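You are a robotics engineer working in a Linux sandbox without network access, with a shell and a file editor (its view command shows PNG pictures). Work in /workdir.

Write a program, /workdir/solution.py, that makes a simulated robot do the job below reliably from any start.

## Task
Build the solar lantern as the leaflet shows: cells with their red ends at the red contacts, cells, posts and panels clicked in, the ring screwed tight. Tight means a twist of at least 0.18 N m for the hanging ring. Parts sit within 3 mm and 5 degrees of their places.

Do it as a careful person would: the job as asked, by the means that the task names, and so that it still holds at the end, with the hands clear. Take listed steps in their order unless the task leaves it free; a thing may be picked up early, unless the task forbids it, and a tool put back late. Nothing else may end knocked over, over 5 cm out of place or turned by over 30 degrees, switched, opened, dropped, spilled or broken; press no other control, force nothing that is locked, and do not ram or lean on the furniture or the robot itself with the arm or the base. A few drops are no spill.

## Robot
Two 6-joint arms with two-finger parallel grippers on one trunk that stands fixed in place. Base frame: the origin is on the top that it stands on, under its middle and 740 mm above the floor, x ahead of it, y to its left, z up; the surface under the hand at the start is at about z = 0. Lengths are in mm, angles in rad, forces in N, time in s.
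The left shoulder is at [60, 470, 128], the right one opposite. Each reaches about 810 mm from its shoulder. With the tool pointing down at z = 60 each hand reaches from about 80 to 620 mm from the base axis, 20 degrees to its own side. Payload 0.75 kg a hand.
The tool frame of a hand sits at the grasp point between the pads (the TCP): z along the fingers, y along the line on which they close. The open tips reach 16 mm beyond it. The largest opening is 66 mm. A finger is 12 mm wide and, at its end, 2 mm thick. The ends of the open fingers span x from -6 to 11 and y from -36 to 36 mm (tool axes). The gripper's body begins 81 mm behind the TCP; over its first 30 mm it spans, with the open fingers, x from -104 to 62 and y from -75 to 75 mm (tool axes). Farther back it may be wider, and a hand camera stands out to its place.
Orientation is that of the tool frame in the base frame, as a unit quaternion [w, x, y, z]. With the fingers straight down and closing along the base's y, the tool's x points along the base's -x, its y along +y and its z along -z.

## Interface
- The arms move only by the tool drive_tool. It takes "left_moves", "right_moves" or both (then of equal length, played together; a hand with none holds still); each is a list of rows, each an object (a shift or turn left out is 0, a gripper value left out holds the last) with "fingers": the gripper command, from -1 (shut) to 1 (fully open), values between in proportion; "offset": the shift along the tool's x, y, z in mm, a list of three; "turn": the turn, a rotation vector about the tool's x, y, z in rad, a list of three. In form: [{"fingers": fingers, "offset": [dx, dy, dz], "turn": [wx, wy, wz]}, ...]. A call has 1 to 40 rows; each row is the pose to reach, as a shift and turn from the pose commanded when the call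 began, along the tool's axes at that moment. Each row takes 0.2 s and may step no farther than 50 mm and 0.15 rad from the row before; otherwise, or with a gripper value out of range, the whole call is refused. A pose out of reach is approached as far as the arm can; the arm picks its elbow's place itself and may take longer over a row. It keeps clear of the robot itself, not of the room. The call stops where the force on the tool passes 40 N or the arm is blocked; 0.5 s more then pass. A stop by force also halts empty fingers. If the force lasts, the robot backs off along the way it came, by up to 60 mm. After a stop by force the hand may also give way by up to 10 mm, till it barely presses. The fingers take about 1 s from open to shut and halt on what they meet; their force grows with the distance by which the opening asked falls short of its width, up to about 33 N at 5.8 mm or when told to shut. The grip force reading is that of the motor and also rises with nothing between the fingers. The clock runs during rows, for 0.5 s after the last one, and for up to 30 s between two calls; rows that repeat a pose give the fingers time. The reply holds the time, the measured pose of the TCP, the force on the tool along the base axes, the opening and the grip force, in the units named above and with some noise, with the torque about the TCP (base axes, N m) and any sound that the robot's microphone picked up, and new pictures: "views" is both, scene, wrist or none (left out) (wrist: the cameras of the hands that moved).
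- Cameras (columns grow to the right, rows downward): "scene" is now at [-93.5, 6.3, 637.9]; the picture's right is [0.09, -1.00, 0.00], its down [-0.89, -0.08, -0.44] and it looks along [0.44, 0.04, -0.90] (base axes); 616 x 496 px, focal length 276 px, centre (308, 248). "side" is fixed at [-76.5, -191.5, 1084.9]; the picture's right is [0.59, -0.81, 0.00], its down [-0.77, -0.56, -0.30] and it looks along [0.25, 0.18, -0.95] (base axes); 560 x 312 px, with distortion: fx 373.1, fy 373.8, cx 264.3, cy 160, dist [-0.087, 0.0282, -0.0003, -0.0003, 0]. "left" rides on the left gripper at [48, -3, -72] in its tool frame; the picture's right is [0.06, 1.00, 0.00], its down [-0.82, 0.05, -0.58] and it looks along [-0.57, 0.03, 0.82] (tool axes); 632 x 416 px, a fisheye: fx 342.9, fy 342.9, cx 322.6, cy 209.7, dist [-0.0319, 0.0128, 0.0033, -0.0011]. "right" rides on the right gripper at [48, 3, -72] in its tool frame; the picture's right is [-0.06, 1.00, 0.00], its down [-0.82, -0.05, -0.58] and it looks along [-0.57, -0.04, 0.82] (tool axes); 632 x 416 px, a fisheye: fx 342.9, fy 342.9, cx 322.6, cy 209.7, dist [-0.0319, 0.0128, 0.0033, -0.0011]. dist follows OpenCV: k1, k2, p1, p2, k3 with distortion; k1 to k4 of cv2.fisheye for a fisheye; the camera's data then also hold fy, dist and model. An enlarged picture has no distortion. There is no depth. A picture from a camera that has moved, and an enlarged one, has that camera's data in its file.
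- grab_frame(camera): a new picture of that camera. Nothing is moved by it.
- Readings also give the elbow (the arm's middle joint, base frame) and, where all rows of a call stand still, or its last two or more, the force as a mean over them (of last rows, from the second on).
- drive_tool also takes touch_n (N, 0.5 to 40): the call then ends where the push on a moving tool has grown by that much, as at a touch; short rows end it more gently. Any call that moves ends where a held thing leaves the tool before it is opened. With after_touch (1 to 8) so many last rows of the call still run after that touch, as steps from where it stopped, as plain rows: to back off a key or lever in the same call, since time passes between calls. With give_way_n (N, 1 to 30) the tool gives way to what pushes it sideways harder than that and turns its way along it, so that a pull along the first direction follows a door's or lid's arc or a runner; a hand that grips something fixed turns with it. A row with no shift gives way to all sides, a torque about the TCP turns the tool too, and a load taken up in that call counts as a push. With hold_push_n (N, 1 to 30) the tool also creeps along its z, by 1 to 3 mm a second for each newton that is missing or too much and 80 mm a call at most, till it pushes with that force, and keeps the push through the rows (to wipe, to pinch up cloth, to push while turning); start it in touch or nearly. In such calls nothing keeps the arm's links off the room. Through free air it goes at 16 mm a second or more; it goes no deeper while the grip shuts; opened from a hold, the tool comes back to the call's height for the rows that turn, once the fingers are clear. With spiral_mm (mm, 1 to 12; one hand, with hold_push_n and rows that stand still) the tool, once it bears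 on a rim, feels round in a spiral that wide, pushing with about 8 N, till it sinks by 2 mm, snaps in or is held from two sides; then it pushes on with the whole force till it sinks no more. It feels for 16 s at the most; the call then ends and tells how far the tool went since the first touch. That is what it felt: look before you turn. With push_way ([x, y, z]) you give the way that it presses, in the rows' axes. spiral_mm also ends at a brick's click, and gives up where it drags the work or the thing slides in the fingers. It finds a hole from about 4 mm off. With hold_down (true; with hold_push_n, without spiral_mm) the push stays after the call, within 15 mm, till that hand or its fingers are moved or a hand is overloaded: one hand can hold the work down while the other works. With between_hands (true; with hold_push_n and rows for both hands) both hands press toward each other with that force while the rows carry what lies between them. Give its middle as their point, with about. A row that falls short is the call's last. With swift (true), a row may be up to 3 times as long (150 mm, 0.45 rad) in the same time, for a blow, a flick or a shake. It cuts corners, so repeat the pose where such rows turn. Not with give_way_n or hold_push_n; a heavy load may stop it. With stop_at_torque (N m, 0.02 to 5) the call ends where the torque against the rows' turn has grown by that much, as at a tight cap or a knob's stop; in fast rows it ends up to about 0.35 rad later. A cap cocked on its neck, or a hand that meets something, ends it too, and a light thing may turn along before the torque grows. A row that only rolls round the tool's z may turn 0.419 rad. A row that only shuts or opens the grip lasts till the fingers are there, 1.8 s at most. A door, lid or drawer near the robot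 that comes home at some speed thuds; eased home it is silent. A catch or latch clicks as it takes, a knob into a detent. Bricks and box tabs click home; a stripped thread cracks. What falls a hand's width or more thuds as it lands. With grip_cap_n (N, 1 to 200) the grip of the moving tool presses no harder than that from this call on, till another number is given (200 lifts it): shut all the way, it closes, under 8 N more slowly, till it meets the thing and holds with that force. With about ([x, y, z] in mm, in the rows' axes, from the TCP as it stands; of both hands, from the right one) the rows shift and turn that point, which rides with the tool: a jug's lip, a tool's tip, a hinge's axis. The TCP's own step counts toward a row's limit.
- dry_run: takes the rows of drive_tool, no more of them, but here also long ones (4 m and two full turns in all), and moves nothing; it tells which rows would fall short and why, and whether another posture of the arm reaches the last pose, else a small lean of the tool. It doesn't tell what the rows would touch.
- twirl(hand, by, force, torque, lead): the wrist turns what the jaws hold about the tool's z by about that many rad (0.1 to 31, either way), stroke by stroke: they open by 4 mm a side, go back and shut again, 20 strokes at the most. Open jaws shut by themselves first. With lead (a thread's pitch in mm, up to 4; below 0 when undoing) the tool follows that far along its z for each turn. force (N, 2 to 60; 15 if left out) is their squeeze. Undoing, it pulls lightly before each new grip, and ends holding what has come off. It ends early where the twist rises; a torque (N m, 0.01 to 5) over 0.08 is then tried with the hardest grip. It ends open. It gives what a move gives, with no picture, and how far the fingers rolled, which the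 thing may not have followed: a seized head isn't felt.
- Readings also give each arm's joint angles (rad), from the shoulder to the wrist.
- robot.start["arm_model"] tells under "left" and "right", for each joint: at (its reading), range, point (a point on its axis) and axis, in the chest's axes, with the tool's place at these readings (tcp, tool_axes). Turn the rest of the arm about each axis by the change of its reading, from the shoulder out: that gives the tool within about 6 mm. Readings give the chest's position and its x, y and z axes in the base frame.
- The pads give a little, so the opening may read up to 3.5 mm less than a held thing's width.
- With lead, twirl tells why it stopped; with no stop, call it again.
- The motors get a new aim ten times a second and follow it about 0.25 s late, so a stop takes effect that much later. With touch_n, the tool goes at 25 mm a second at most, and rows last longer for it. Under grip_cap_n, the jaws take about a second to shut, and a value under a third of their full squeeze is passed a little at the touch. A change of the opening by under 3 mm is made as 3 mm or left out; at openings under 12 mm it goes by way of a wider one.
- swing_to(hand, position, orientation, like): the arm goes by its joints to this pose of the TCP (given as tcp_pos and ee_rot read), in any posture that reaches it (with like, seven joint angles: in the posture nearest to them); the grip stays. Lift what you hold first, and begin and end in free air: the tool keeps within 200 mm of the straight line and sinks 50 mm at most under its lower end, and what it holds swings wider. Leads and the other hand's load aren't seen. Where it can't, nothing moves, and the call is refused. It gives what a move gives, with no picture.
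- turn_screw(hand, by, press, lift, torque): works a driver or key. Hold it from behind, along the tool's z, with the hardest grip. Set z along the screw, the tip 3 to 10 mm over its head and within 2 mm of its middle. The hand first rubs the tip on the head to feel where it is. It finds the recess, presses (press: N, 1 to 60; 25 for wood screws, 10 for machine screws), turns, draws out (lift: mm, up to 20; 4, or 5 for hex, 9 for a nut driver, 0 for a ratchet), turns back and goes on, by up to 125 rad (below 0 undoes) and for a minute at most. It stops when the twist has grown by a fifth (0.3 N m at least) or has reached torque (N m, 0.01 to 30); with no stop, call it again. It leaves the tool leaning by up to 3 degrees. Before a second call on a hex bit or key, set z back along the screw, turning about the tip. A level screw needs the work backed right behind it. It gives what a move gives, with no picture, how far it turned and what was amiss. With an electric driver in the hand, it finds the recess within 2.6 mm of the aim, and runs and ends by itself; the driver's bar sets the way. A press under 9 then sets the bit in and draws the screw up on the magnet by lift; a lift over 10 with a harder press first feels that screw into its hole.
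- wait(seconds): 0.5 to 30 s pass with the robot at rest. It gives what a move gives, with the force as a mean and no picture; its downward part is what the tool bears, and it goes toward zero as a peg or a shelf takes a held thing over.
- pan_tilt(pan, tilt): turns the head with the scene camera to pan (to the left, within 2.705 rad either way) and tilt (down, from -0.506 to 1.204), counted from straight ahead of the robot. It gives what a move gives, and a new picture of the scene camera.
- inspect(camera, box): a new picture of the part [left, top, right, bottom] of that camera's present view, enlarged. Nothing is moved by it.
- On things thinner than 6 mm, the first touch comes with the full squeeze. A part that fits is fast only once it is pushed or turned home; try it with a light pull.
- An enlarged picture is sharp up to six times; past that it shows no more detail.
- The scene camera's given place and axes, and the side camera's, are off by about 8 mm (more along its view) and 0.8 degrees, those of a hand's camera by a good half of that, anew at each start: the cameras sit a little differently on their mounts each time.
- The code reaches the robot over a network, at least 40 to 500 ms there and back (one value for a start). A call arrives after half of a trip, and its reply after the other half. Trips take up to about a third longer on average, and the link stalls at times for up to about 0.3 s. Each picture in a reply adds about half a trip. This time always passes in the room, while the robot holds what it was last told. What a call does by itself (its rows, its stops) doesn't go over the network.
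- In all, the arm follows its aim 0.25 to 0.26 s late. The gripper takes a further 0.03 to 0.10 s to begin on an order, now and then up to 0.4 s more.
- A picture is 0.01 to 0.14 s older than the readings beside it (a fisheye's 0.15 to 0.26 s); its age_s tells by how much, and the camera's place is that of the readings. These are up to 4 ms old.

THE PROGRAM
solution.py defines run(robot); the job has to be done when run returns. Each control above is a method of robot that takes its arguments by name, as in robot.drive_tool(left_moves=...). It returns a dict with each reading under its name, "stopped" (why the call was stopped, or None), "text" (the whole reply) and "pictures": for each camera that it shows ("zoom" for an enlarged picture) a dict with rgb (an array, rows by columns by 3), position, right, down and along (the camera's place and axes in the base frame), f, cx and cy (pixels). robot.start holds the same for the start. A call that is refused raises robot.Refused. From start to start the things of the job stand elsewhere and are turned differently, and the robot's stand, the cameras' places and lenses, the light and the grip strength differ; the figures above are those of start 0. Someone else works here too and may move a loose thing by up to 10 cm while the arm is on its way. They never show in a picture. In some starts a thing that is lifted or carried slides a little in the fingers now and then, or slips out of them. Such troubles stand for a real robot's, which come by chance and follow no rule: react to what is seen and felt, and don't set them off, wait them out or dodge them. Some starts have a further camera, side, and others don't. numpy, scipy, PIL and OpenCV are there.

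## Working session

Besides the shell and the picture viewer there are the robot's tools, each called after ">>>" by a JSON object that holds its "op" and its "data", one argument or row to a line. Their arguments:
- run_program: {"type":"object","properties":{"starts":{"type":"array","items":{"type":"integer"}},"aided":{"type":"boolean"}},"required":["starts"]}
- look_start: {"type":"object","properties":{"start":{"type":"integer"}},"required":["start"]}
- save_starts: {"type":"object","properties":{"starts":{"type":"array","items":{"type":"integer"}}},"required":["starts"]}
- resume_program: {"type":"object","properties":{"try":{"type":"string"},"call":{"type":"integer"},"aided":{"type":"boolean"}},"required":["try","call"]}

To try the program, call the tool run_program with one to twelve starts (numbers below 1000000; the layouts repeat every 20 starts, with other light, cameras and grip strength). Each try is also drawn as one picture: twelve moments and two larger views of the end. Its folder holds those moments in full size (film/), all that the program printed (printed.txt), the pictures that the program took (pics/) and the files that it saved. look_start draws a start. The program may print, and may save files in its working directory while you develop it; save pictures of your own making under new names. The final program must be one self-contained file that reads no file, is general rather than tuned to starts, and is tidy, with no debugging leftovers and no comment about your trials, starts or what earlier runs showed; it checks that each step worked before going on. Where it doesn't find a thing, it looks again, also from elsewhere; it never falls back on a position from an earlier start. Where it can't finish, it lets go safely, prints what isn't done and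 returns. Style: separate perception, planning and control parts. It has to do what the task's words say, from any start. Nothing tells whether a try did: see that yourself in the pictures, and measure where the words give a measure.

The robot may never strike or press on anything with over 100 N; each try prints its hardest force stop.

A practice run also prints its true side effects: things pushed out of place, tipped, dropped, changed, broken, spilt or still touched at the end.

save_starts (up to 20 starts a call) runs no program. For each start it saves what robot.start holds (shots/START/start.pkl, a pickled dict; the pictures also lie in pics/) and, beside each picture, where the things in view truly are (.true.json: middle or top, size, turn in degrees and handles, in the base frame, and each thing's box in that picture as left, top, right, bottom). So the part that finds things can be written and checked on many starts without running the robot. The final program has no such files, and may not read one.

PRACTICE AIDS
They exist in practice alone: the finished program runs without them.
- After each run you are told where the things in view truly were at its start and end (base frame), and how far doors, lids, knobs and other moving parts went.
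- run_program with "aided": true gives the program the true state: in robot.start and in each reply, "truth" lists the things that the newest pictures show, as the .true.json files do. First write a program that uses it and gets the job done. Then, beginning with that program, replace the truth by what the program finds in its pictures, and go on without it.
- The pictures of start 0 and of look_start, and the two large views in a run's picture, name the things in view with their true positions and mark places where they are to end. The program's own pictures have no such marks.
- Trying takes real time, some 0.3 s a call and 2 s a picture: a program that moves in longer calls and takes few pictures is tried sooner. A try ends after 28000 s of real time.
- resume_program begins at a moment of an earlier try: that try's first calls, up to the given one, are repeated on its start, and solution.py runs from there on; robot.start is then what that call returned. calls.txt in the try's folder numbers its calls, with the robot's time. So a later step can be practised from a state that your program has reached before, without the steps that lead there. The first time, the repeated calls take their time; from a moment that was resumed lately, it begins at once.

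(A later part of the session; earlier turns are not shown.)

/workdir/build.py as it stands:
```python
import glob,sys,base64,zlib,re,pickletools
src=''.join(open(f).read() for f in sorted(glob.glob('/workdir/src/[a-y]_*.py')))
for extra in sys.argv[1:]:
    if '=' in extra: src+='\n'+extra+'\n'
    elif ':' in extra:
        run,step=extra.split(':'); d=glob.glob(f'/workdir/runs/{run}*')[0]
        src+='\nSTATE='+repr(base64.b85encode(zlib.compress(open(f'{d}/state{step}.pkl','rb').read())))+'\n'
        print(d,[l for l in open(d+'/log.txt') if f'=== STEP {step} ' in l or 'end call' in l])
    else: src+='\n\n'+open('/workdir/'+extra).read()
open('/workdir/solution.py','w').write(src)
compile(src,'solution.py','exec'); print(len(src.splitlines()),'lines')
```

```bash
cd /workdir && cat src/h_job.py
```

```text
# ---------------------------------------------------------------- the job

PATIENCE = 10           # setbacks in a row before the job is given up
TIGHT = 0.28            # N m more than it takes to run the ring down
PITCH = 1.0             # mm a turn
LIGHT_GRIP, FULL_GRIP = 3.0, 200.0      # N
FIRMEST = 33.0          # N, short of the force at which the arm stops itself
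PROBES = [np.zeros(3)] * 2 + [rot_z(a) @ [r, 0, 0] for r in (0.8, 1.5) for a in (0, 180, 90, -90)]


@contextlib.contextmanager
def noting(hand, goal):
    """Keep in mind a pose that a hand fails to get to."""
    try:
        yield
    except Setback:
        hand.failures.append(goal)
        raise


class Builder:
    """Takes the leaflet's steps in turn, and picks up the thread after a setback."""

    def __init__(self, bench):
        self.bench = bench
        self.done = self.setbacks = self.probes = 0
        self.unheard = 0    # clicks that are still owed after all pressing
        self.twists = []

    def build(self):
        while self.done < len(STEPS) and self.setbacks < PATIENCE:
            try:
                if self.setbacks:
                    self.recover()
                if not self.bench.ready:
                    self.bench.prepare(self.setbacks)
                self.install(*STEPS[self.done])
                self.done, self.setbacks, self.probes = self.done + 1, 0, 0
            except MISHAPS as setback:
                print(f"Step {self.done + 1}: {setback}.")
                self.setbacks += 1

    def finish(self):
        """Set down whatever is still held, and clear the hands."""
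        for hand in self.bench.hands:
            for action in (self.put_away, self.withdraw, self.bench.park):
                with contextlib.suppress(*MISHAPS):
                    action(hand)

    def recover(self):
        bench = self.bench
        for hand in bench.hands:
            part = hand.load
            if part and (part is bench.base or self.setbacks % 3 == 0):
                self.give_up_grip(hand)
            if not hand.load:
                self.withdraw(hand)
                bench.park(hand)
            elif self.setbacks > 1 or part.kind in PANES:
                with contextlib.suppress(Setback):
                    self.draw_out(hand)
                    bench.park(hand)
        if bench.ready:
            bench.find_lantern()
            if not any(hand.load for hand in bench.hands):
                bench.survey(*STEPS[self.done])

    def withdraw(self, hand):
        """Back an empty hand away from whatever it is close to."""
        arm = self.bench.arms[hand]
        if not hand.load and self.bench.room(hand).clearance(hand.pieces(hand.tool.pose)) < 12:
            arm.jaws(hand.width + 6)
            with contextlib.suppress(Setback):
                arm.slide(backed(hand.tool.pose, 30))

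    def give_up_grip(self, hand):
        """A pane would topple if it were let go, so it is gripped anew in the hand; any other part is set down."""
        (self.square_up if hand.load.kind in PANES else self.put_away)(hand)

    def put_away(self, hand):
        """Set a held part down on the bare work top."""
        bench, part = self.bench, hand.load
        if part is bench.base:
            self.set_down(hand, flat(*part.pose.p[:2], BASE.rest, part.pose.yaw))
        elif part:
            self.carry(hand, self.resting_place(hand))

    def resting_place(self, hand):
        self.draw_out(hand)
        place = plan_rest(hand, self.bench.room(hand), self.bench.spots(hand.load))
        if not place:
            raise Setback(f"there is no room to set the {hand.load.kind.name} down")
        return place

    def square_up(self, hand):
        """Press a held pane on the work top in a light grip, so that the fingers slide back to where they should hold it."""
        arm, pane = self.bench.arms[hand], hand.load
        place = self.resting_place(hand)
        grips = [Pose(R=R) @ grip for grip in pane.kind.grips for R in pane.kind.alike]
        grip = min(grips, key=lambda grip: stride(grip, hand.grip))
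        arm.travel(self.bench.room(hand), place.raised(10) @ hand.grip)
        arm.slide(place.raised(-2) @ hand.grip, free=False)
        try:
            arm.squeeze(LIGHT_GRIP)
            arm.slide(place.raised(-5) @ grip, 3.0, free=False)
            arm.relax()
        finally:
            arm.squeeze(FULL_GRIP)
        hand.hold(pane, as_gripped(hand, place, grip))
        arm.slide(hand.tool.pose.raised(15))

    def install(self, kind, seat):
        bench = self.bench
        part = bench.seated(kind, seat)
        if not part:
            hand = next((hand for hand in bench.hands if hand.load), None) or self.fetch(kind, seat)
            part = hand.load
            self.fasten(hand, self.insert(hand, seat))
        elif kind is RING and not self.tight():
            self.fasten(self.regrip(part), part.local)
        self.secure(part)

    def stand_lantern(self):
        """Set the lantern where both hands reach it with ease."""
        bench, base = self.bench, self.bench.base
        stand = plan_stand(base, bench.surroundings(base) + bench.trays)
        if gap(stand, base.pose)[0] < 12 or bench.lantern([ROOF]):
            return
        hand = bench.nearest_hand(base.pose.p)
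        room = Room([body for body in bench.fixtures + bench.parts if body is not base])
        grasp = plan_grasp(hand, room, base, ways_to_take(hand, room, base, BASE.grips), stand, 0)
        if grasp:
            self.grasp(base, grasp)
            arm = bench.arms[hand]
            arm.slide(hand.tool.pose.raised(9), free=False)
            arm.slide(stand.raised(9) @ hand.grip, 6.0, free=False)
            self.set_down(hand, stand)
            views = [bench.look(hand, corners_of([base])), bench.scene.view(corners_of([base]))]
            bench.fit_lantern([(view, bench.lantern()) for view in views], 6.0, {})

    def fetch(self, kind, seat):
        """Take up a part, in a grip that serves to fit it. Returns the hand."""
        bench = self.bench
        self.stand_lantern()
        if not bench.loose(kind):
            bench.search(kind)
        part = min(bench.loose(kind), key=lambda part: abs(part.pose.p[1]))
        if bench.lost.pop(kind, None) is not None and kind not in PANES:
            bench.examine(part)
        for _ in range(3):
            situation = bench.hands, Room(bench.surroundings(part)), part, bench.base.pose @ seat
            grasp = plan_fitting(*situation)
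            if grasp:
                self.take(part, grasp)
                return grasp.hand
            detour = plan_detour(*situation, bench.spots(part)) or plan_turn(*situation, bench.spots(part))
            if not detour:
                break
            self.take(part, detour)
            self.carry(detour.hand, detour.put)
        bench.forget_failures()
        bench.lose(part)
        if self.setbacks and kind not in PANES and not bench.on_lantern(part):
            self.drag(part)
        raise Setback(f"there is no way to take the {kind.name} to its seat")

    def regrip(self, part):
        """Take hold of a part where it sits. Returns the hand."""
        bench = self.bench
        grasp = plan_fitting(bench.hands, Room(bench.surroundings(part)), part, part.pose)
        if not grasp:
            raise Setback(f"there is no way to take hold of the {part.kind.name}")
        self.grasp(part, grasp)
        return grasp.hand

    def grasp(self, part, grasp):
        bench, hand, kind = self.bench, grasp.hand, part.kind
        arm = bench.arms[hand]
        bench.make_way(hand)
        part.local = part.local @ grasp.take
        for _ in range(3):
            with noting(hand, part.pose @ grasp.grip):
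                arm.travel(bench.room(hand), backed(part.pose @ grasp.grip, 45))
            arm.jaws(widest(hand, Room(bench.lantern()), kind.width + 12))
            if bench.locate(hand, part) < 10:
                break
        goal = part.pose @ grasp.grip
        with noting(hand, goal):
            if ease(hand, Room(bench.surroundings(part)), taking(kind, goal), 2.0) < 0:
                raise Setback(f"the {kind.name} can't be taken as planned")
            arm.jaws(kind.width + 12)
            arm.slide(backed(goal, 20))
            arm.settle(goal, FINGERTIP)
        grip = as_gripped(hand, part.pose, grasp.grip)
        if not max(kind.width - 5, 0.5) < arm.jaws(0) < kind.width + 2:
            bench.snags.append(Body(snag_shape(), hand.tool.pose))
            raise Setback(f"the grip missed the {kind.name}")
        hand.hold(part, grip)
        bench.forget_failures()

    def take(self, part, grasp):
        self.grasp(part, grasp)
        for pose in way_out(grasp.hand, part):
            self.bench.arms[grasp.hand].slide(pose)
        self.draw_out(grasp.hand)
        if part.kind not in PANES:
            with contextlib.suppress(Setback):
                self.bench.check_grip(grasp.hand)

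    def draw_out(self, hand):
        """Lift a held part straight up till it is clear of everything, as far as the arm reaches."""
        lifts = [hand.tool.pose.raised(rise) for rise in range(headroom(self.bench.room(hand), hand.load), 0, -5)]
        highest = next(filter(hand.reaches, lifts), None)
        if highest:
            self.bench.arms[hand].slide(highest, free=False)

    def carry(self, hand, place):
        self.bench.arms[hand].travel(self.bench.room(hand), place.raised(10) @ hand.grip)
        self.set_down(hand, place)

    def set_down(self, hand, place):
        arm = self.bench.arms[hand]
        arm.slide(place.raised(3) @ hand.grip, free=False)
        arm.slide(place.raised(-3) @ hand.grip, free=False)
        arm.relax()
        self.let_go(hand, None, Pose([*hand.load.pose.p[:2], place.p[2]], place.R))

    def let_go(self, hand, parent, local):
        arm, part = self.bench.arms[hand], hand.load
        arm.jaws(part.kind.width + (12 if parent is None else SLACK if part.kind.width > 10 else 8))
        hand.load, part.parent, part.local = None, parent, local
        arm.slide(backed(hand.tool.pose, next((way for way in (40, 30) if hand.reaches(backed(hand.tool.pose, way))), 20)))
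        arm.jaws(part.kind.width + 25)

    def insert(self, hand, seat):
        """Bring the held part down into its seat. Returns the seat, turned as the part lies in it."""
        bench, kind = self.bench, hand.load.kind
        self.draw_out(hand)
        if kind in PANES:
            bench.show_pane(hand)
        place = plan_approach(hand, bench.room(hand), bench.base.pose @ seat)
        if not place:
            self.give_up_grip(hand)
            raise Setback(f"the {kind.name} can't be fitted as it was held")
        seat = bench.base.pose.inv() @ place
        bench.arms[hand].travel(bench.room(hand), self.over(hand, seat, kind.entry + kind.hover))
        if not any(self.enter(hand, seat) for _ in range(1 if kind in PANES else 3)):
            raise Setback(f"the {kind.name} doesn't enter")
        if not any(self.lower(hand, seat) for _ in range(3)):
            raise Setback(f"the {kind.name} doesn't go home")
        return seat

    def over(self, hand, seat, height):
        """The tool's pose that holds its part so high over a seat."""
        return (self.bench.base.pose @ seat).raised(height) @ hand.grip

    def height(self, hand, seat):
        """How high the held part is over a seat."""
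        return hand.load.pose.p[2] - (self.bench.base.pose @ seat).p[2]

    def size_up(self, hand, seat):
        """From over its seat, see how the part lies in the fingers and where the lantern stands."""
        bench, kind = self.bench, hand.load.kind
        if kind in PANES:
            # Beside the lantern, the pane's lower end shows against the bare work top.
            arm, room, outward = bench.arms[hand], bench.room(hand), bench.base.pose.R @ seat.p * [1, 1, 0]
            beside = [hand.tool.pose.shifted(way) for way in (32 * unit(outward), -2 * outward - 40 * unit(outward))]
            route = next(filter(None, (plan_route(hand, room, pose) for pose in beside)), None)
            if route:
                arm.go(route)
            bench.check_pane(hand)
            arm.travel(room, self.over(hand, seat, kind.entry + kind.hover))
        else:
            bench.check_grip(hand)
        bench.sight(hand, 3.0, grip_too=kind not in PANES)
        if kind in PANES and self.setbacks % 2 == 0 and bench.in_scene(hand.load) < 0.35:
            raise Setback(f"the {kind.name} has slid in the fingers")

    def enter(self, hand, seat):
        """Aim the held part just over where it meets the lantern, and dip it. Returns whether it went in."""
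        bench, kind = self.bench, hand.load.kind
        arm, probe = bench.arms[hand], PROBES[self.probes % len(PROBES)]

        def aim():
            return self.over(hand, seat, kind.entry).shifted(probe), hand.grip.inv().p

        def entered():
            return kind is PANEL or kind.entry - self.height(hand, seat) > (2.8 if kind in (CELL, POST, RING) else 3.9)

        self.size_up(hand, seat)
        for _ in range(3):
            arm.hover(*aim(), 11)
            arm.dip(*aim(), 7)
            if bench.sight(hand, 1.0) < 2.5:
                break
        arm.dip(*aim(), 3.5)
        self.probes += 1
        for depth in (4.5, 7):
            arm.dip(*aim(), -depth)
            if entered():
                return True
        if kind in ON_THE_ROD:
            arm.stir(hand.grip.inv().p, 2.2)
            if entered():
                return True
        arm.slide(hand.tool.pose.raised(kind.entry + kind.hover - self.height(hand, seat)), free=False)
        return False

    def lower(self, hand, seat):
        """Take a part that has entered down to its seat. Returns whether it got there."""
        arm, kind = self.bench.arms[hand], hand.load.kind
        # A pane is let go just short of its seat, since pushing it there would lever the posts.
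        last = 4 if kind in PANES else -3
        stages = [kind.entry - depth for depth in (12, 35, 70) if 20 < kind.entry - depth < self.height(hand, seat)]
        for height in stages + [10] * (kind.entry > 15):
            arm.slide(self.over(hand, seat, height), free=False)
            if kind in ON_THE_ROD and self.height(hand, seat) > height + 3.5:
                arm.stir(hand.grip.inv().p, 2.2)
            if self.height(hand, seat) > height + 6:
                raise Setback(f"the {kind.name} sticks")
        if kind in (DECK, ROOF):
            self.bench.check_grip(hand)
            self.bench.sight(hand, 1.5)
        arm.slide(self.over(hand, seat, last), free=False)
        # Pictures come without sounds, so nothing may be about to click while they are taken.
        arm.relax()
        self.bench.sight(hand, 1.5)
        return self.height(hand, seat) < kind.proud

    def fasten(self, hand, seat):
        """Click or screw the held part in, as it needs, and let go of it."""
        bench, part = self.bench, hand.load
        try:
            if part.kind is RING:
                self.screw(hand)
            elif part.kind in (CELL, POST) and bench.link.clicks <= self.clicks_due():
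                self.press_home(hand, hand.grip.inv().p, part.kind.click)
        finally:
            if hand.load:
                pose = bench.base.pose.inv() @ part.pose
                self.let_go(hand, bench.base, flat(0, 0, pose.p[2], pose.yaw) if part.kind is RING else seat)

    def clicks_due(self):
        return sum(part.kind.click > 0 for part in self.bench.lantern()) - self.unheard

    def press_home(self, hand, point, hardest):
        """Press ever harder till a click is heard."""
        arm, link = self.bench.arms[hand], self.bench.link
        start, snaps, drift = hand.tool.pose(point), link.snaps, np.zeros(2)
        for force in np.arange(6, hardest + 1, 4):
            felt = arm.press(force, point, -1.5 * drift)
            drift = (hand.tool.pose(point) - start)[:2]
            if link.snaps > snaps or felt > FIRMEST or np.linalg.norm(drift) > 4:
                break
        arm.relax()

    def secure(self, latest):
        """If a click is owed, press on the fits till it is heard; the part that was put in last comes first."""
        bench, link = self.bench, self.bench.link
        fits = [part for part in bench.lantern() if part is latest and part.kind.click or part.kind is POST]
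        for part in sorted(fits, key=lambda part: np.linalg.norm(part.centre - latest.centre)) * 2:
            if link.clicks < self.clicks_due():
                self.push(part)
        if link.clicks < self.clicks_due() and latest.kind.click and self.setbacks < 4:
            latest.attach(None)
            raise Setback(f"the {latest.kind.name} doesn't click")
        self.unheard += self.clicks_due() - link.clicks

    def push(self, part):
        """Press on a part, or on what covers it, with the shut fingertips."""
        bench = self.bench
        hand = self.touch(summit(bench.lantern(), part.centre))
        if hand:
            if bench.link.clicks < self.clicks_due():
                self.press_home(hand, FINGERTIP, part.kind.click)
            bench.arms[hand].slide(hand.tool.pose.raised(25))

    def drag(self, part):
        """Draw a part that lies in a tight corner into the open, with the shut fingertips on it or in its hollow."""
        bench = self.bench
        middle = part.pose(HOOP) if part.kind is RING else part.centre
        point = summit([part], middle)
        if point is None:
            point = np.r_[middle[:2], max(corners_of([part])[:, 2].min(), 0) + 3]
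        for way in ways_to_drag(part, bench.surroundings(part) + bench.trays)[:4]:
            hand = self.touch(point, way)
            if hand:
                bench.arms[hand].drag(way)
                bench.arms[hand].slide(hand.tool.pose.raised(25))
                return

    def touch(self, point, way=np.zeros(3)):
        """Set the shut fingertips of a hand on a point, with room to go some way from there. Returns the hand, or None."""
        bench = self.bench
        for hand in sorted(bench.hands, key=lambda hand: np.linalg.norm(hand.tool.pose.p - point)):
            arm = bench.arms[hand]
            bench.make_way(hand)
            arm.jaws(0)
            pose = plan_push(hand, bench.room(hand), point, way)
            if pose:
                arm.travel(bench.room(hand), pose.raised(20))
                arm.settle(pose.raised(5), FINGERTIP)
                arm.slide(pose.raised(-2), free=False)
                return hand
        return None

    def rise(self):
        """By how much the ring's twist has grown over what it takes to run it down."""
        return self.twists[-1] - np.median(self.twists) if self.twists else 0.0

    def tight(self):
        return self.rise() > TIGHT

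    def screw(self, hand):
        """Run the ring down, half a turn to a stroke, and tighten it while pressing the lantern to the work top."""
        arm, start = self.bench.arms[hand], hand.load.pose.p[2]
        turned = bearing = pressed = 0.0
        while not self.tight():
            if turned > 9 * 2 * np.pi or bearing > 2.4:
                raise Setback("the ring doesn't get tight")
            if arm.roll_left() < 0.1:
                self.wind_back(hand, start - PITCH * turned / (2 * np.pi))
                pressed = 0.0
            force, step = (12 + 4 * min(self.setbacks, 3), 0.3) if self.rise() > 0.08 else (4, 0.8)
            if force > pressed:
                arm.press(force, hand.grip.inv().p)
                pressed = force
            step = min(step, arm.roll_left())
            self.twists.append(arm.roll(step, pause=5))
            turned, bearing = turned + step, (bearing + step) * (self.rise() > 0.12)
        arm.relax()
        self.bench.find_lantern()

    def wind_back(self, hand, height):
        """Open, turn back by half a turn, and take the ring again, upright over the lantern's axis."""
        bench, arm, ring = self.bench, self.bench.arms[hand], hand.load
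        arm.relax()
        arm.jaws(50)
        arm.roll(-np.pi)
        bench.follow_lantern()
        place = flat(*bench.base.pose.p[:2], height, ring.pose.yaw)
        hand.hold(ring, RING.grips[0])
        arm.settle(place @ hand.grip, FINGERTIP)
        arm.jaws(0)


def run(robot):
    builder = Builder(Bench(robot))
    builder.build()
    builder.finish()
    undone = [kind.name for kind, _ in STEPS[builder.done:]]
    if undone:
        print("Not done: " + ", ".join(undone) + ".")
    if builder.unheard > 0:
        print(f"{builder.unheard} of the click fits did not take.")
    if not undone and builder.unheard <= 0:
        print("The lantern is built.")
```

```bash
cd /workdir && cat src/g_bench.py src/f_arm.py
```

```text
# ---------------------------------------------------------------- the bench: what stands where

HEAD_POSES = [(0, 1.15), (0.15, 1.05), (-0.15, 1.2)]
# Camera's side (from the direction of reach), tilt and distance of the looks that calibrate an arm.
CALIBRATION_LOOKS = [(180, 0, 300), (140, 25, 280), (90, 15, 250), (50, -20, 260), (-20, -45, 240), (-70, -15, 250),
                     (-110, 20, 250), (-170, 30, 250)]
SCENE_PLAY = spread(0.7, 1, 0.02, 0.03)     # how far the scene camera may disagree with a hand's
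SURE = 0.45     # the share of an outline that a picture has to bear out


def in_grip(kind, slide=1.5, yaw=1.5):
    """How far a part may lie between the fingers from where it is believed to lie."""
    return np.r_[slide, 0.4, slide, np.radians([1.0, 1.8 * slide * kind.swing, yaw])]


class Bench:
    """The robot's knowledge of the work top, and the looks that keep it true."""

    def __init__(self, robot):
        self.link = Link(robot)
        self.hands = self.link.hands
        self.arms = {hand: Arm(self.link, hand) for hand in self.hands}
        self.eyes = {hand: Camera(self.link, hand.side, hand.camera) for hand in self.hands}
        self.fixtures = [Body(foot_shape(), Pose(hand.foot)) for hand in self.hands] + [Body(mast_shape())]
        self.scene = self.calibration = self.base = None
        self.parts, self.trays, self.ready = [], [], False
        self.snags = []     # where the fingers have met something unseen
        self.lost = {}      # for a kind of part, where one was last believed to be

    def everything(self):
        return self.fixtures + self.parts + [body for hand in self.hands for body in hand.bodies]

    def lantern(self, kinds=None):
        return [part for part in self.parts if self.base in part.chain() and (kinds is None or part.kind in kinds)]

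    def loose(self, kind=None):
        return [part for part in self.parts if part.parent is None and part is not self.base and kind in (None, part.kind)]

    def seated(self, kind, seat):
        """The part that sits in a seat, or None."""
        return next((part for part in self.lantern([kind]) if np.linalg.norm((part.local.p - seat.p)[:2]) < 1), None)

    def on_lantern(self, part):
        return (np.abs(self.base.pose.inv()(part.centre)[:2]) < BASE.shape.vertices[:, :2].max(0)).all()

    def missing(self):
        """The kinds of the parts that are yet to be found."""
        missing = [kind for kind, _ in STEPS]
        for part in self.parts:
            if part.kind in missing:
                missing.remove(part.kind)
        return missing

    def surroundings(self, part):
        """All that stands on the work top, but for one part and what it bears. The trays are in the way only of low grips."""
        return [body for body in self.fixtures + self.parts + self.snags + self.trays * part.toppled if part not in body.chain()]

    def forget_failures(self):
        self.snags = []
        for hand in self.hands:
            hand.failures = []

    def spots(self, part):
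        return bare_spots(part, self.surroundings(part) + self.trays)

    def room(self, hand):
        return Room([body for body in self.everything() if hand.tool not in body.chain()])

    def park(self, hand):
        place = hand.foot * [0, 0.9, 0] + [340, 0, 240]
        if np.linalg.norm(hand.tool.pose.p - place) > 40:
            self.arms[hand].travel(self.room(hand), Pose(place, hand_down(hand.azimuth(place) + 180)))

    def make_way(self, hand):
        for other in self.hands:
            if other is not hand:
                self.park(other)

    def look(self, hand, points=None, margin=12):
        """A picture by a hand's camera, once the arm has come to rest."""
        self.link.call("wait", seconds=0.5)
        return self.eyes[hand].view(points, margin)

    def tiles(self):
        """Enlarged pictures by the scene camera that cover the work top."""
        return [self.scene.view(np.vstack([oblong((-40, 340), (y - 170, y + 170), z) for z in (0, 100)]), 0)
                for y in (-250, 0, 250)]

    def prepare(self, attempt):
        """Calibrate the cameras and the arms on the larger parts, and find the rest."""
        self.make_way(None)
        pan, tilt = HEAD_POSES[attempt % len(HEAD_POSES)]
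        picture = self.link.call("pan_tilt", pan=pan, tilt=tilt)["pictures"]["scene"]
        self.scene = Camera(self.link, "scene", Body(local=camera_pose(picture)))
        self.calibration = Calibration(self.hands, self.scene.body)
        self.parts, self.fixtures = [], self.fixtures[:3]
        self.scene.balance([200, 0, 0], self.everything())
        self.parts = find_parts(self.tiles(), [BASE, DECK, ROOF], self.everything(), doubt=12)
        self.base = next((part for part in self.parts if part.kind is BASE), None)
        if not self.base:
            raise Setback("the base is not in sight")
        for part in self.parts:
            self.calibration.add(None, self.scene.view(corners_of([part])), part, self.everything())
        self.calibration.solve()
        leaflet = find_parts([self.scene.view()], [LEAFLET], self.everything(), doubt=4)
        if not leaflet and attempt < len(HEAD_POSES):
            raise Setback("the leaflet is not in sight")
        self.fixtures += leaflet
        for hand in self.hands:
            self.calibrate(hand, attempt)
        tiles = self.tiles()
        for part in self.parts:
            if not self.still_there(tiles, part):
                raise Setback(f"the {part.kind.name} moved while the arms were calibrated")
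        self.parts += find_parts(tiles, self.missing(), self.everything())
        sides = [[part for part in self.loose() if part.pose.p[1] * side > 0] for side in SIDES]
        self.trays = [tray_under(parts) for parts in sides if parts]
        self.ready = True

    def calibrate(self, hand, attempt):
        Fit({hand.camera: spread(4, 4, 0.3, 0.3)}, hand.bodies).acquire(self.look(hand), hand.fingers, 40, play=3)
        self.calibration.add_fingers(hand)
        sure = max(SURE, 0.64 - 0.04 * attempt)
        for look in np.roll(CALIBRATION_LOOKS, -attempt, axis=0):
            self.take_bearing(hand, self.base, sure, *look)
        for part in self.loose():
            if abs(part.pose.p[1] - hand.foot[1]) < 350:
                self.take_bearing(hand, part, sure, -150, -10, 220)
        self.park(hand)
        misses = [miss for s, miss in zip(self.calibration.sightings, self.calibration.solve()) if s.hand is hand]
        if len(misses) < 5 or np.median(misses) > 3:
            raise Setback(f"the {hand.side} arm's sightings don't agree")

    def take_bearing(self, hand, landmark, sure, yaw, tilt, distance):
        """Add a hand's look at a landmark to the calibration, if the hand can get there."""
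        point = landmark.pose([0, 0, 45])
        route = plan_route(hand, self.room(hand), gaze(hand, point, hand.azimuth(point) + yaw, tilt, distance))
        if not route or not self.arms[hand].attempt(route):
            return
        known = sum(s.hand is hand for s in self.calibration.sightings)
        if known == 0:
            self.eyes[hand].balance(point, self.everything())
        placed = landmark.local
        if known < 3:
            Fit({hand.tool: spread(25, 25, 4, 4)}, self.everything()).acquire(self.look(hand), [landmark], 110, tries=5)
            landmark.place(hand.pose_at(hand.q) @ hand.tool.pose.inv() @ landmark.pose)
            hand.update(hand.q, hand.width)
        view = self.look(hand, corners_of([landmark]), 20)
        fit = Fit({landmark: spread(4, 4, 0.7, 1)}, self.everything()).refine([(view, [landmark])], 4.0)
        seen = fit.support()[0] > sure
        if seen:
            self.calibration.add(hand, view, landmark, self.everything())
        landmark.local = placed
        if seen and self.calibration.solve().max() > 6:
            self.calibration.sightings.pop()
            self.calibration.solve()

    def track(self, views, bodies, frame, near, far, reach, variants=()):
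        """Fit a frame near where it is believed to be, or up to reach mm off if that suits the pictures clearly better.

        Returns how well the first picture bears it out."""
        searches = [(near, ())] + [(far, (view, bodies, reach * view.scale(bodies[0]), variants, 2)) for view in views]
        searches.append((near, (views[0], bodies, 6 * views[0].scale(bodies[0]), (), 2, 1.2)))
        best, share, found = -1.0, 0.0, frame.local
        for deviations, search in searches:
            fit = Fit({frame: deviations, self.scene.body: SCENE_PLAY}, self.everything())
            if search:
                fit.acquire(*search)
            fit.refine([(view, bodies) for view in views], 1.0 if search else 1.7 * near[:3].max())
            merit, support = sum(fit.merit(view) for view in views), fit.support(view=views[0])[0]
            if merit > best + 0.06 and not (search and fit.strain() > (8 if support > 0.9 > 2 * share else 3.5)):
                best, share, found = merit, support, frame.local
            fit.restore(fit.priors)
            if share > 0.93:
                break
        frame.local = found
        return share

    def watch(self, hand, part, margin):
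        """Pictures of a part by a hand's camera and by the scene camera."""
        return [self.look(hand, corners_of([part]), margin), self.scene.view(corners_of([part]), 15)]

    def locate(self, hand, part, lean=3):
        """Fit a part that the hand is about to take, and that may lean by some degrees. Returns how far off it was."""
        believed = part.local
        near, far = standing(part, 2.4, 0.4, 4), standing(part, 12, *((0.8, 12) if part.kind in PANES else (3 + lean, 12, lean)))
        if self.track(self.watch(hand, part, 35), [part], part, near, far, 20) < 0.55:
            part.local = believed
            if part in self.loose():
                self.lose(part)
            raise Setback(f"the {part.kind.name} is not where it was seen")
        return gap(believed, part.local)[0]

    def check_grip(self, hand):
        """Fit the part in a hand."""
        believed, kind = hand.pinch.local, hand.load.kind
        swings = [(hand.pinch, np.radians([0, 0, 0, 0, angle * kind.swing, 0])) for angle in (-14, -7, 7, 14)]
        if self.track(self.watch(hand, hand.load, 30), [hand.load], hand.pinch, in_grip(kind), in_grip(kind, 5, 3), 10, swings) < 0.35:
            hand.pinch.local = believed
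            raise Setback(f"the {kind.name} is not seen in the fingers")

    def show_pane(self, hand):
        """Hold a pane's face up to the scene camera, and fit it within its plane, as measured from the fingers."""
        believed, pane = hand.pinch.local, hand.load
        route = plan_show(hand, self.room(hand), self.scene.body.pose.p)
        if not route:
            return
        self.arms[hand].go(route)
        self.link.call("wait", seconds=0.5)
        view = self.scene.view(corners_of([pane]), 45)
        Fit({hand.tool: spread(2.5, 2.5, 0.3, 0.3)}, self.everything()).refine([(view, hand.fingers)], 3.0)
        near, far = (in_grip(pane.kind, slide) * (BETWEEN_JAWS + 0.01) for slide in (1.5, 8))
        swings = [(hand.pinch, np.radians([0, 0, 0, 0, angle, 0])) for angle in range(-35, 36, 5) if angle]
        if self.track([view], [pane], hand.pinch, near, far, 25, swings) < SURE:
            hand.pinch.local = believed
        hand.update(hand.q, hand.width)

    def check_pane(self, hand):
        """Fit the pane in a hand by that hand's camera: first across its plane, then within it."""
        believed, pane = hand.pinch.local, hand.load
        view = self.look(hand, corners_of([pane]), 45)

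        def across(play):
            return Fit({hand.pinch: in_grip(pane.kind) * (1.01 - BETWEEN_JAWS)}, self.everything()).refine([(view, [pane])], play)

        across(2.5)
        match_ends(view, pane, hand.pinch)
        if across(1.0).support()[0] < SURE and self.in_scene(pane) < 0.6:
            hand.pinch.local = believed
            raise Setback(f"the {pane.kind.name} is not seen in the fingers")

    def in_scene(self, part):
        """How well the scene camera bears out a part's place."""
        fit = Fit({self.scene.body: SCENE_PLAY}, self.everything()).refine([(self.scene.view(corners_of([part]), 15), [part])], 2.0)
        share = fit.support()[0]
        fit.restore(fit.priors)
        return share

    def sight(self, hand, play, grip_too=False):
        """Fit the lantern under the part that a hand holds, by that hand's camera and the scene camera.

        Returns by how much that changes the place of the part over the lantern."""
        marks, before = self.lantern(hand.load.kind.marks), self.base.pose.inv() @ hand.load.pose
        bodies = marks + [hand.load]
        points = corners_of(bodies)
        near = points[np.linalg.norm(points - hand.load.pose.p, axis=1) < 70]
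        sights = [(self.look(hand, near, 25), bodies if grip_too else marks), (self.scene.view(points), bodies)]
        self.fit_lantern(sights, play, {hand.pinch: in_grip(hand.load.kind) / 2} if grip_too else {})
        return gap(before, self.base.pose.inv() @ hand.load.pose)[0]

    def fit_lantern(self, sights, play, free):
        """Fit the lantern, along with other free frames."""
        self.base.local, mount = flat(*self.base.pose.p[:2], BASE.rest, self.base.pose.yaw), self.scene.body.local
        frames = {self.base: spread(play, 0.5, 0.15, play / 2), self.scene.body: SCENE_PLAY, **free}
        fit = Fit(frames, self.everything())
        for reach in (play, play + 3):
            if fit.refine(sights, reach).support(self.lantern())[0] >= SURE:
                self.scene.body.local = mount
                return
            fit.restore(fit.priors)
        raise Setback("the lantern is not where it was seen")

    def follow_lantern(self):
        """Fit the lantern by the scene camera, if it has crept by no more than a few millimetres."""
        bodies = self.lantern()
        with contextlib.suppress(Setback):
            self.fit_lantern([(self.scene.view(corners_of(bodies), 20), bodies)], 4.0, {})

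    def find_lantern(self):
        """Fit the lantern by the scene camera, though it may have been shifted or turned."""
        bodies, believed = self.lantern(), self.base.local
        turned = yaw_variants(self.base, range(-40, 41, 10))
        for reach in (115, 230):
            view = self.scene.view(corners_of(bodies), 0.45 * reach)
            if self.track([view], bodies, self.base, spread(2.4, 0.5, 0.15, 2), spread(0.6 * reach, 0.5, 0.15, 25), reach, turned) >= SURE:
                return
            self.base.local = believed
        raise Setback("the lantern is not in sight")

    def still_there(self, tiles, part):
        placed = part.local
        there = confirm(facing(tiles, part), part, self.everything()) > 0.35 and gap(placed, part.local)[0] < 5
        part.local = placed
        return there

    def lose(self, part):
        self.parts.remove(part)
        self.lost[part.kind] = part.centre * [1, 1, 0]

    def survey(self, kind, seat):
        """Find the loose parts that have gone astray, looking first in the seat that is to be filled next."""
        views = self.tiles()
        for part in [part for part in self.loose() if not self.still_there(views, part)]:
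            self.lose(part)
        self.check_seat(kind, seat)
        views += [self.scene.view(self.lost[lost] + circle(110, 0)) for lost in set(self.missing()) & set(self.lost)]
        self.parts += find_parts(views, self.missing(), self.everything(), astray=True)

    def check_seat(self, kind, seat):
        """A part that is missing may have dropped into its seat, or nearly so."""
        if kind not in self.missing() or self.seated(kind, seat):
            return
        place = self.base.pose @ seat
        view = self.scene.view(place(kind.shape.vertices), 20)
        trials = [Part(kind, place @ flat(0, 0, 0, yaw)) for yaw in range(0, max(kind.period, 1), 10)]
        match, part = max(((confirm(view, part, self.everything(), 2), part) for part in trials), key=lambda entry: entry[0])
        if match > 0.55 and np.linalg.norm(part.pose.p - place.p) < 8:
            self.parts.append(part)
            turn = (place.inv() @ part.pose).yaw
            if kind is RING or abs(wrap(turn, max(kind.period, 1))) < 3:
                part.parent, part.local = self.base, seat @ flat(0, 0, 0, turn * (kind is RING))

    def peer_at(self, hand, point):
        """Bring a hand's camera over a point. Returns whether it got there."""
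        self.make_way(hand)
        self.arms[hand].jaws(WIDEST)
        poses = (gaze(hand, point, hand.azimuth(point) + yaw, tilt, 250) for yaw, tilt in ((180, 0), (180, 25), (90, 0), (-90, 0)))
        route = next(filter(None, (plan_route(hand, self.room(hand), pose) for pose in poses)), None)
        return bool(route) and self.arms[hand].attempt(route)

    def nearest_hand(self, point):
        return min(self.hands, key=lambda hand: np.linalg.norm(hand.foot - point))

    def examine(self, part):
        """Take a close look at how a stray part lies."""
        hand = self.nearest_hand(part.centre)
        if not self.peer_at(hand, part.centre):
            return
        self.locate(hand, part, 10)
        if part.toppled:
            view, middle = self.look(hand, corners_of([part]), 25), Pose(part.centre)
            others = [body for body in self.everything() if body is not part]
            same, turned = (Part(part.kind, middle @ flat(0, 0, 0, yaw) @ middle.inv() @ part.pose) for yaw in (0, 180))
            if confirm(view, turned, others, 2, 2) > confirm(view, same, others, 2, 2):
                part.local = turned.local

    def search(self, kind):
        """Look over the work top with the hands' cameras till a loose part of this kind is found."""
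        points = [np.array([x, y, 0]) for x in (80, 230) for y in (-330, -190, -60, 60, 190, 330)]
        last = self.lost.get(kind, points[0])
        for point in sorted(points + [last], key=lambda point: np.linalg.norm(point - last)):
            hand = self.nearest_hand(point)
            if self.peer_at(hand, point):
                self.parts += find_parts([self.look(hand)], self.missing(), self.everything(), astray=True)
            if self.loose(kind):
                return
        raise Setback(f"no {kind.name} is to be found")


# ---------------------------------------------------------------- control

STIFFNESS = np.array([43.0, 265.0, 227.0, 78.0, 37.0, 17.0])    # N m per rad
DRAG = np.array([4.5, 0.3, 0.3, 2.0, 1.3, 3.7]) / 1000          # rad of lag from friction without load
DROOP = np.array([0, 0, 0, 0, -0.002, 0])                       # rad by which a freed joint rests off its aim
SHOULDER = np.eye(6)[1]
NOTCH = 0.0008                                                  # half a step of a motor, in rad


class Setback(Exception):
    """Something did not go as planned."""


MISHAPS = (Setback, ValueError, np.linalg.LinAlgError, cv2.error)     # a fit or a plan may also come out degenerate


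class Link:
    """Calls the robot, and keeps the hands' models abreast of its readings."""

    def __init__(self, robot):
        self.robot = robot
        self.hands = [Hand(side, robot.start) for side in ("left", "right")]
        self.snaps = self.pops = 0      # how often a click fit has been heard to take, and to let go
        self.reply = robot.start

    @property
    def clicks(self):
        return self.snaps - self.pops

    def call(self, name, **arguments):
        try:
            reply = getattr(self.robot, name)(**arguments)
        except self.robot.Refused as refusal:
            raise Setback(f"{name} was refused: {refusal}") from refusal
        sounds = " ".join(line for line in reply["text"].splitlines() if line.startswith("heard"))
        self.snaps, self.pops = self.snaps + sounds.count("snap"), self.pops + sounds.count("pop")
        if "left_tcp_pos" in reply:
            self.reply = reply
            for hand in self.hands:
                angles = np.array(reply[f"{hand.side}_joint angles"])[JOINTS]
                hand.update(hand.chain.sharpened(angles, reply[f"{hand.side}_tcp_pos"]), reply[f"{hand.side}_grip_width"])
        return reply


class Arm:
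    """Drives one soft arm, aiming each joint ahead of its goal by what weight and friction cost it."""

    def __init__(self, link, hand):
        self.link, self.hand, self.chain = link, hand, hand.chain
        self.way = np.ones(6)
        self.bias, self.droop = np.zeros((2, 6)), DROOP
        self.aim = hand.q - self.chain.weight(hand.q) / STIFFNESS
        self.in_step = False

    def lag(self, q, way):
        sag = self.chain.weight(q) / STIFFNESS
        return sag - way * (DRAG + 0.56 * np.abs(sag)) + np.where(way > 0, *self.bias)

    def neutral(self, step=0.0):
        """The aim that bears just the arm's weight, where it is or a step further on."""
        q = self.hand.q + step
        return q - self.chain.weight(q) / STIFFNESS - self.droop

    def learn(self, miss, gain):
        """Correct the lag, for the way each joint went last, by how far it has come to rest beyond its goal."""
        self.bias = np.clip(self.bias + gain * np.clip(miss, -0.008, 0.008) * [self.way > 0, self.way < 0], -0.02, 0.02)

    def driven(self, step, joints, push=0.0):
        """The aim for a step or a push, in which only these joints are driven through their friction."""
        moving = np.isin(range(6), joints) & (np.abs(step + push) > NOTCH / 2)
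        self.way = np.where(moving, np.sign(step + push), self.way)
        q = self.hand.q + step
        return np.where(moving, q - self.lag(q, self.way), self.neutral(step)) + push

    def synchronise(self):
        """After a stop the commanded pose is uncertain; in free air, command it outright."""
        if not self.in_step:
            aim = self.neutral()
            pose = self.chain.pose(aim)
            *xyz, w = Rotation.from_matrix(pose.R).as_quat().tolist()
            like = np.insert(aim, 2, 0.0).tolist()
            with contextlib.suppress(Setback):
                self.link.call("swing_to", hand=self.hand.side, position=pose.p.tolist(), orientation=[w, *xyz], like=like)
                self.aim, self.in_step = aim, True

    def send(self, aims):
        """Play a list of joint aims, one a row."""
        while aims:
            origin, rows = self.chain.pose(self.aim), []
            for aim in aims[:40]:
                twist = origin.twist_to(self.chain.pose(aim))
                if np.linalg.norm(twist[3:]) > 2.9:
                    break
                rows.append({"offset": twist[:3].tolist(), "turn": twist[3:].tolist()})
            reply = self.link.call("drive_tool", **{f"{self.hand.side}_moves": rows})
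            self.aim, aims = aims[len(rows) - 1], aims[len(rows):]
            stopped, load = reply["stopped"] or ("at the end of its reach" * ("out of reach" in reply["text"])), self.hand.load
            if stopped:
                self.aim, self.in_step = self.hand.q, False
            if load and ("left the tool" in stopped or self.hand.width < max(load.kind.width - 5.5, 0.5)):
                self.hand.drop()
                raise Setback(f"the {load.kind.name} slipped out of the fingers")
            if stopped:
                raise Setback(f"the arm was {stopped}")

    def spaced(self, aims, pace):
        """Fill in aims so that no step is longer than pace."""
        filled = [self.aim]
        for aim in aims:
            count = int(stride(self.chain.pose(filled[-1]), self.chain.pose(aim)) / pace) + 1
            filled += list(np.linspace(filled[-1], aim, count + 1)[1:])
        return filled[1:]

    def follow(self, path, pace, free=True):
        """Go along a list of postures, easing in and out. In free air the misses teach the lag."""
        poses = [self.chain.pose(q) for q in path]
        lengths = np.cumsum([0] + [stride(a, b) + 1e-6 for a, b in zip(poses, poses[1:])])
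        marks, step = [0.0], 0.0
        while marks[-1] < lengths[-1]:
            step = min(pace, 2 * step + 4, 0.45 * (lengths[-1] - marks[-1]) + 0.8)
            marks.append(marks[-1] + step)
        postures = np.array([np.interp(marks[1:], lengths, angles) for angles in np.transpose(path)]).T
        sent, driven, aims = self.hand.q, np.zeros(6, bool), [self.neutral()]
        for q in postures:
            moving = (np.abs(q - sent) > NOTCH) | (driven & ((q - sent) * self.way > 0))
            self.way = np.where(moving, np.sign(q - sent), self.way)
            sent, driven = np.where(moving, q, sent), driven | moving
            aims.append(np.where(moving, q - self.lag(q, self.way), aims[-1]))
        self.send(self.spaced(aims[1:], 29.0) + aims[-1:])
        if free:
            self.learn((self.hand.q - sent) * driven, 0.35)

    def slide(self, goal, pace=10.0, free=True, via=()):
        """Move the tool straight to a pose, by way of others if those are named."""
        self.synchronise()
        path = [self.hand.q]
        for pose in [*via, goal]:
            leg = straight(self.hand, path[-1], pose)
            if leg is None or self.hand.leeway(leg[-1]) < -0.05:
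                raise Setback("a pose is out of reach")
            path += leg[1:]
        self.follow(path, pace, free)

    def drag(self, way):
        """Move the tool some way along what it touches, bearing lightly on it."""
        start = self.hand.tool.pose.raised(-2.5)
        self.slide(start.shifted(way), 6.0, free=False, via=[start])
        self.relax()

    def travel(self, room, goal):
        self.synchronise()
        route = plan_route(self.hand, room, goal) or plan_escape(self.hand, room, goal)
        if route is None:
            raise Setback("there is no free route")
        self.go(route)

    def go(self, route):
        self.synchronise()
        self.follow(route, 20.0 if self.hand.load else 26.0)

    def attempt(self, route):
        """Try a route with an empty hand. Returns whether it got to the end."""
        with contextlib.suppress(Setback):
            self.go(route)
            return True
        return False

    def settle(self, goal, point, tolerance=1.3):
        """Bring the tool to a pose, judged at a point that is given in its frame."""
        for _ in range(3):
            if np.linalg.norm(self.hand.tool.pose(point) - goal(point)) < tolerance and gap(self.hand.tool.pose, goal)[1] < 0.7:
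                break
            self.slide(goal)

    def motion(self, point):
        """How a point, given in the tool's frame, shifts and turns with each joint."""
        return self.chain.jacobian(self.hand.q + self.hand.offsets, self.hand.tool.pose(point))

    def hover(self, goal, point, height):
        """Go to where a dip by the shoulder takes the tool to a pose, and a point that rides with it so far down."""
        q = self.hand.joints_for(goal, self.hand.q)
        if q is None:
            raise Setback("a pose is out of reach")
        self.settle(self.hand.pose_at(q + SHOULDER * height / self.motion(point)[2, 1]), point)

    def dip(self, goal, point, height):
        """Lower a point by the shoulder, to some height over its goal, and steer it there with the wrist.

        While the shoulder moves, the wrist's joints are shaken free of their friction and settle close to their aims."""
        pose, J, step = self.hand.tool.pose, self.motion(point), np.zeros(6)
        miss = np.r_[goal(point) - pose(point), rotvec(goal.R @ pose.R.T)[2]]
        step[[1, 3, 4, 5]] = np.linalg.solve(J[[0, 1, 2, 5]][:, [1, 3, 4, 5]], miss)
        step += SHOULDER * height / J[2, 1]
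        wanted, aim = self.hand.q + step, self.driven(step, [1, 5])
        self.send(self.spaced([aim], 8.0) + [aim])
        if height > 0:
            self.droop = self.droop + [0, 0, 0, 0.5, 0.5, 0] * np.clip(self.hand.q - wanted, -0.008, 0.008)

    def stir(self, point, radius):
        """Circle a point with the wrist, while the push on it stays as it is."""
        steps = np.linalg.solve(self.motion(point)[:2, 3:5], circle(radius, 0, 6)[:, :2].T).T
        self.send([self.aim + np.r_[0, 0, 0, step, 0] for step in steps for _ in range(2)] + [self.aim] * 2)

    def press(self, force, point, sideways=(0, 0)):
        """Push down at a point, given in the tool's frame, and keep pushing. Only the shoulder goes along.

        Returns the force as it reads."""
        aim = self.driven(np.zeros(6), [1], np.r_[sideways, -force] @ self.motion(point)[:3] / 1000 / STIFFNESS)
        self.send(self.spaced([aim], 3.0) + [aim] * 2)
        return np.linalg.norm(self.link.reply[f"{self.hand.side}_force"])

    def relax(self):
        """Take the force off the tool without moving it."""
        self.send(self.spaced([self.neutral()], 6.0))

    def roll_left(self):
        """How much farther the tool can turn about its own axis."""
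        return self.chain.limits[5, 1] - 0.2 - self.chain.handedness * self.hand.q[5]

    def roll(self, angle, pause=0):
        """Turn the tool about its own axis. Returns the twist on it, read after a pause of so many rows."""
        aim = self.aim + np.eye(6)[5] * angle * self.chain.handedness
        self.send(self.spaced([aim], 50.0) + [aim] * pause)
        return -self.hand.tool.pose.R[:, 2] @ self.link.reply[f"{self.hand.side}_torque"]

    def jaws(self, width):
        command = float(np.clip(2 * width / WIDEST - 1, -1, 1))
        self.link.call("drive_tool", **{f"{self.hand.side}_moves": [{"fingers": command}]})
        return self.hand.width

    def squeeze(self, force):
        """Keep the jaws shut, from now on with no more than this force."""
        self.link.call("drive_tool", **{f"{self.hand.side}_moves": [{"fingers": -1.0}] * 3}, grip_cap_n=force)
```

```bash
cd /workdir && python3 build.py z_dev.py x_job.py x_drop.py "DROPS=(15,)" && tail -5 solution.py && cat x_job.py | head -40
```

```text
2885 lines
        b.scene.view(); T=DEV.truth or []; T=T['things'] if isinstance(T,dict) else T
        LOG('LANDED',[(x['centre'],x['yaw'],x['tilt'],x['foot_top_z']) for x in T if DEV.lost.name.split()[-1].lower() in x['name'].lower()],'seen',[ps(p.pose) for p in b.loose(DEV.lost)]); DEV.lost=None
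Bench.survey=survey

DROPS=(15,)
def TT(*names):
    T=DEV.truth or []; T=T['things'] if isinstance(T,dict) else T; B=[x for x in T if 'base' in x['name']]
    if not B: return
    B=flat(*B[0]['centre'][:2],0,B[0]['yaw']); f=lambda x:B.inv()(x['centre'])[:2]
    LOG('TRUE base',ps(B),'; '.join(f"{x['name']} {f(x).round(0)} z{x['foot_top_z'][0]} y{wrap(x['yaw']-B.yaw):.0f} t{x['tilt']}" for x in T if names[0] in x['name'] and np.abs(f(x)).max()<60))
STATE=None; STOP=18
class Stop(Exception): pass
_install,_recover,_prepare=Builder.install,Builder.recover,Bench.prepare
def install(job,kind,seat):
    if not job.setbacks: SAVE(f'state{job.done}.pkl',(job,DEV.calls))
    if job.done>=STOP: raise Stop
    LOG('=== STEP',job.done,'call',DEV.calls,'real',round(time.time()-DEV.t0),'setbacks',job.setbacks)
    _install(job,kind,seat); LOG('clicks',job.bench.link.clicks); TT(kind.name.split()[-1].lower())
def recover(job):
    SAVE(f'state{job.done}r{job.setbacks}.pkl',(job,DEV.calls)); LOG(f'=== STEP {job.done}r{job.setbacks} call',DEV.calls); _recover(job)
def prepare(b,n):
    try: _prepare(b,n)
    finally: LOG('cal',getattr(DEV,'cal',None))
    TRUTH(b.parts)
Builder.install,Builder.recover,Bench.prepare=install,recover,prepare
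def run(robot):
    if STATE: job,DEV.calls=LOAD(zlib.decompress(base64.b85decode(STATE)),robot); DEV.bench=job.bench; DEV.link=job.bench.link
    else: DEV.bench=Bench(robot); job=Builder(DEV.bench)
    try:
        job.build(); job.finish(); job.bench.scene.view(corners_of(job.bench.lantern())); TT('')
    except Stop: pass
    except Exception: LOG(traceback.format_exc()); print(traceback.format_exc()[-400:])
    print('done',job.done,'unheard',job.unheard); LOG('end call',DEV.calls,'real',round(time.time()-DEV.t0))
```

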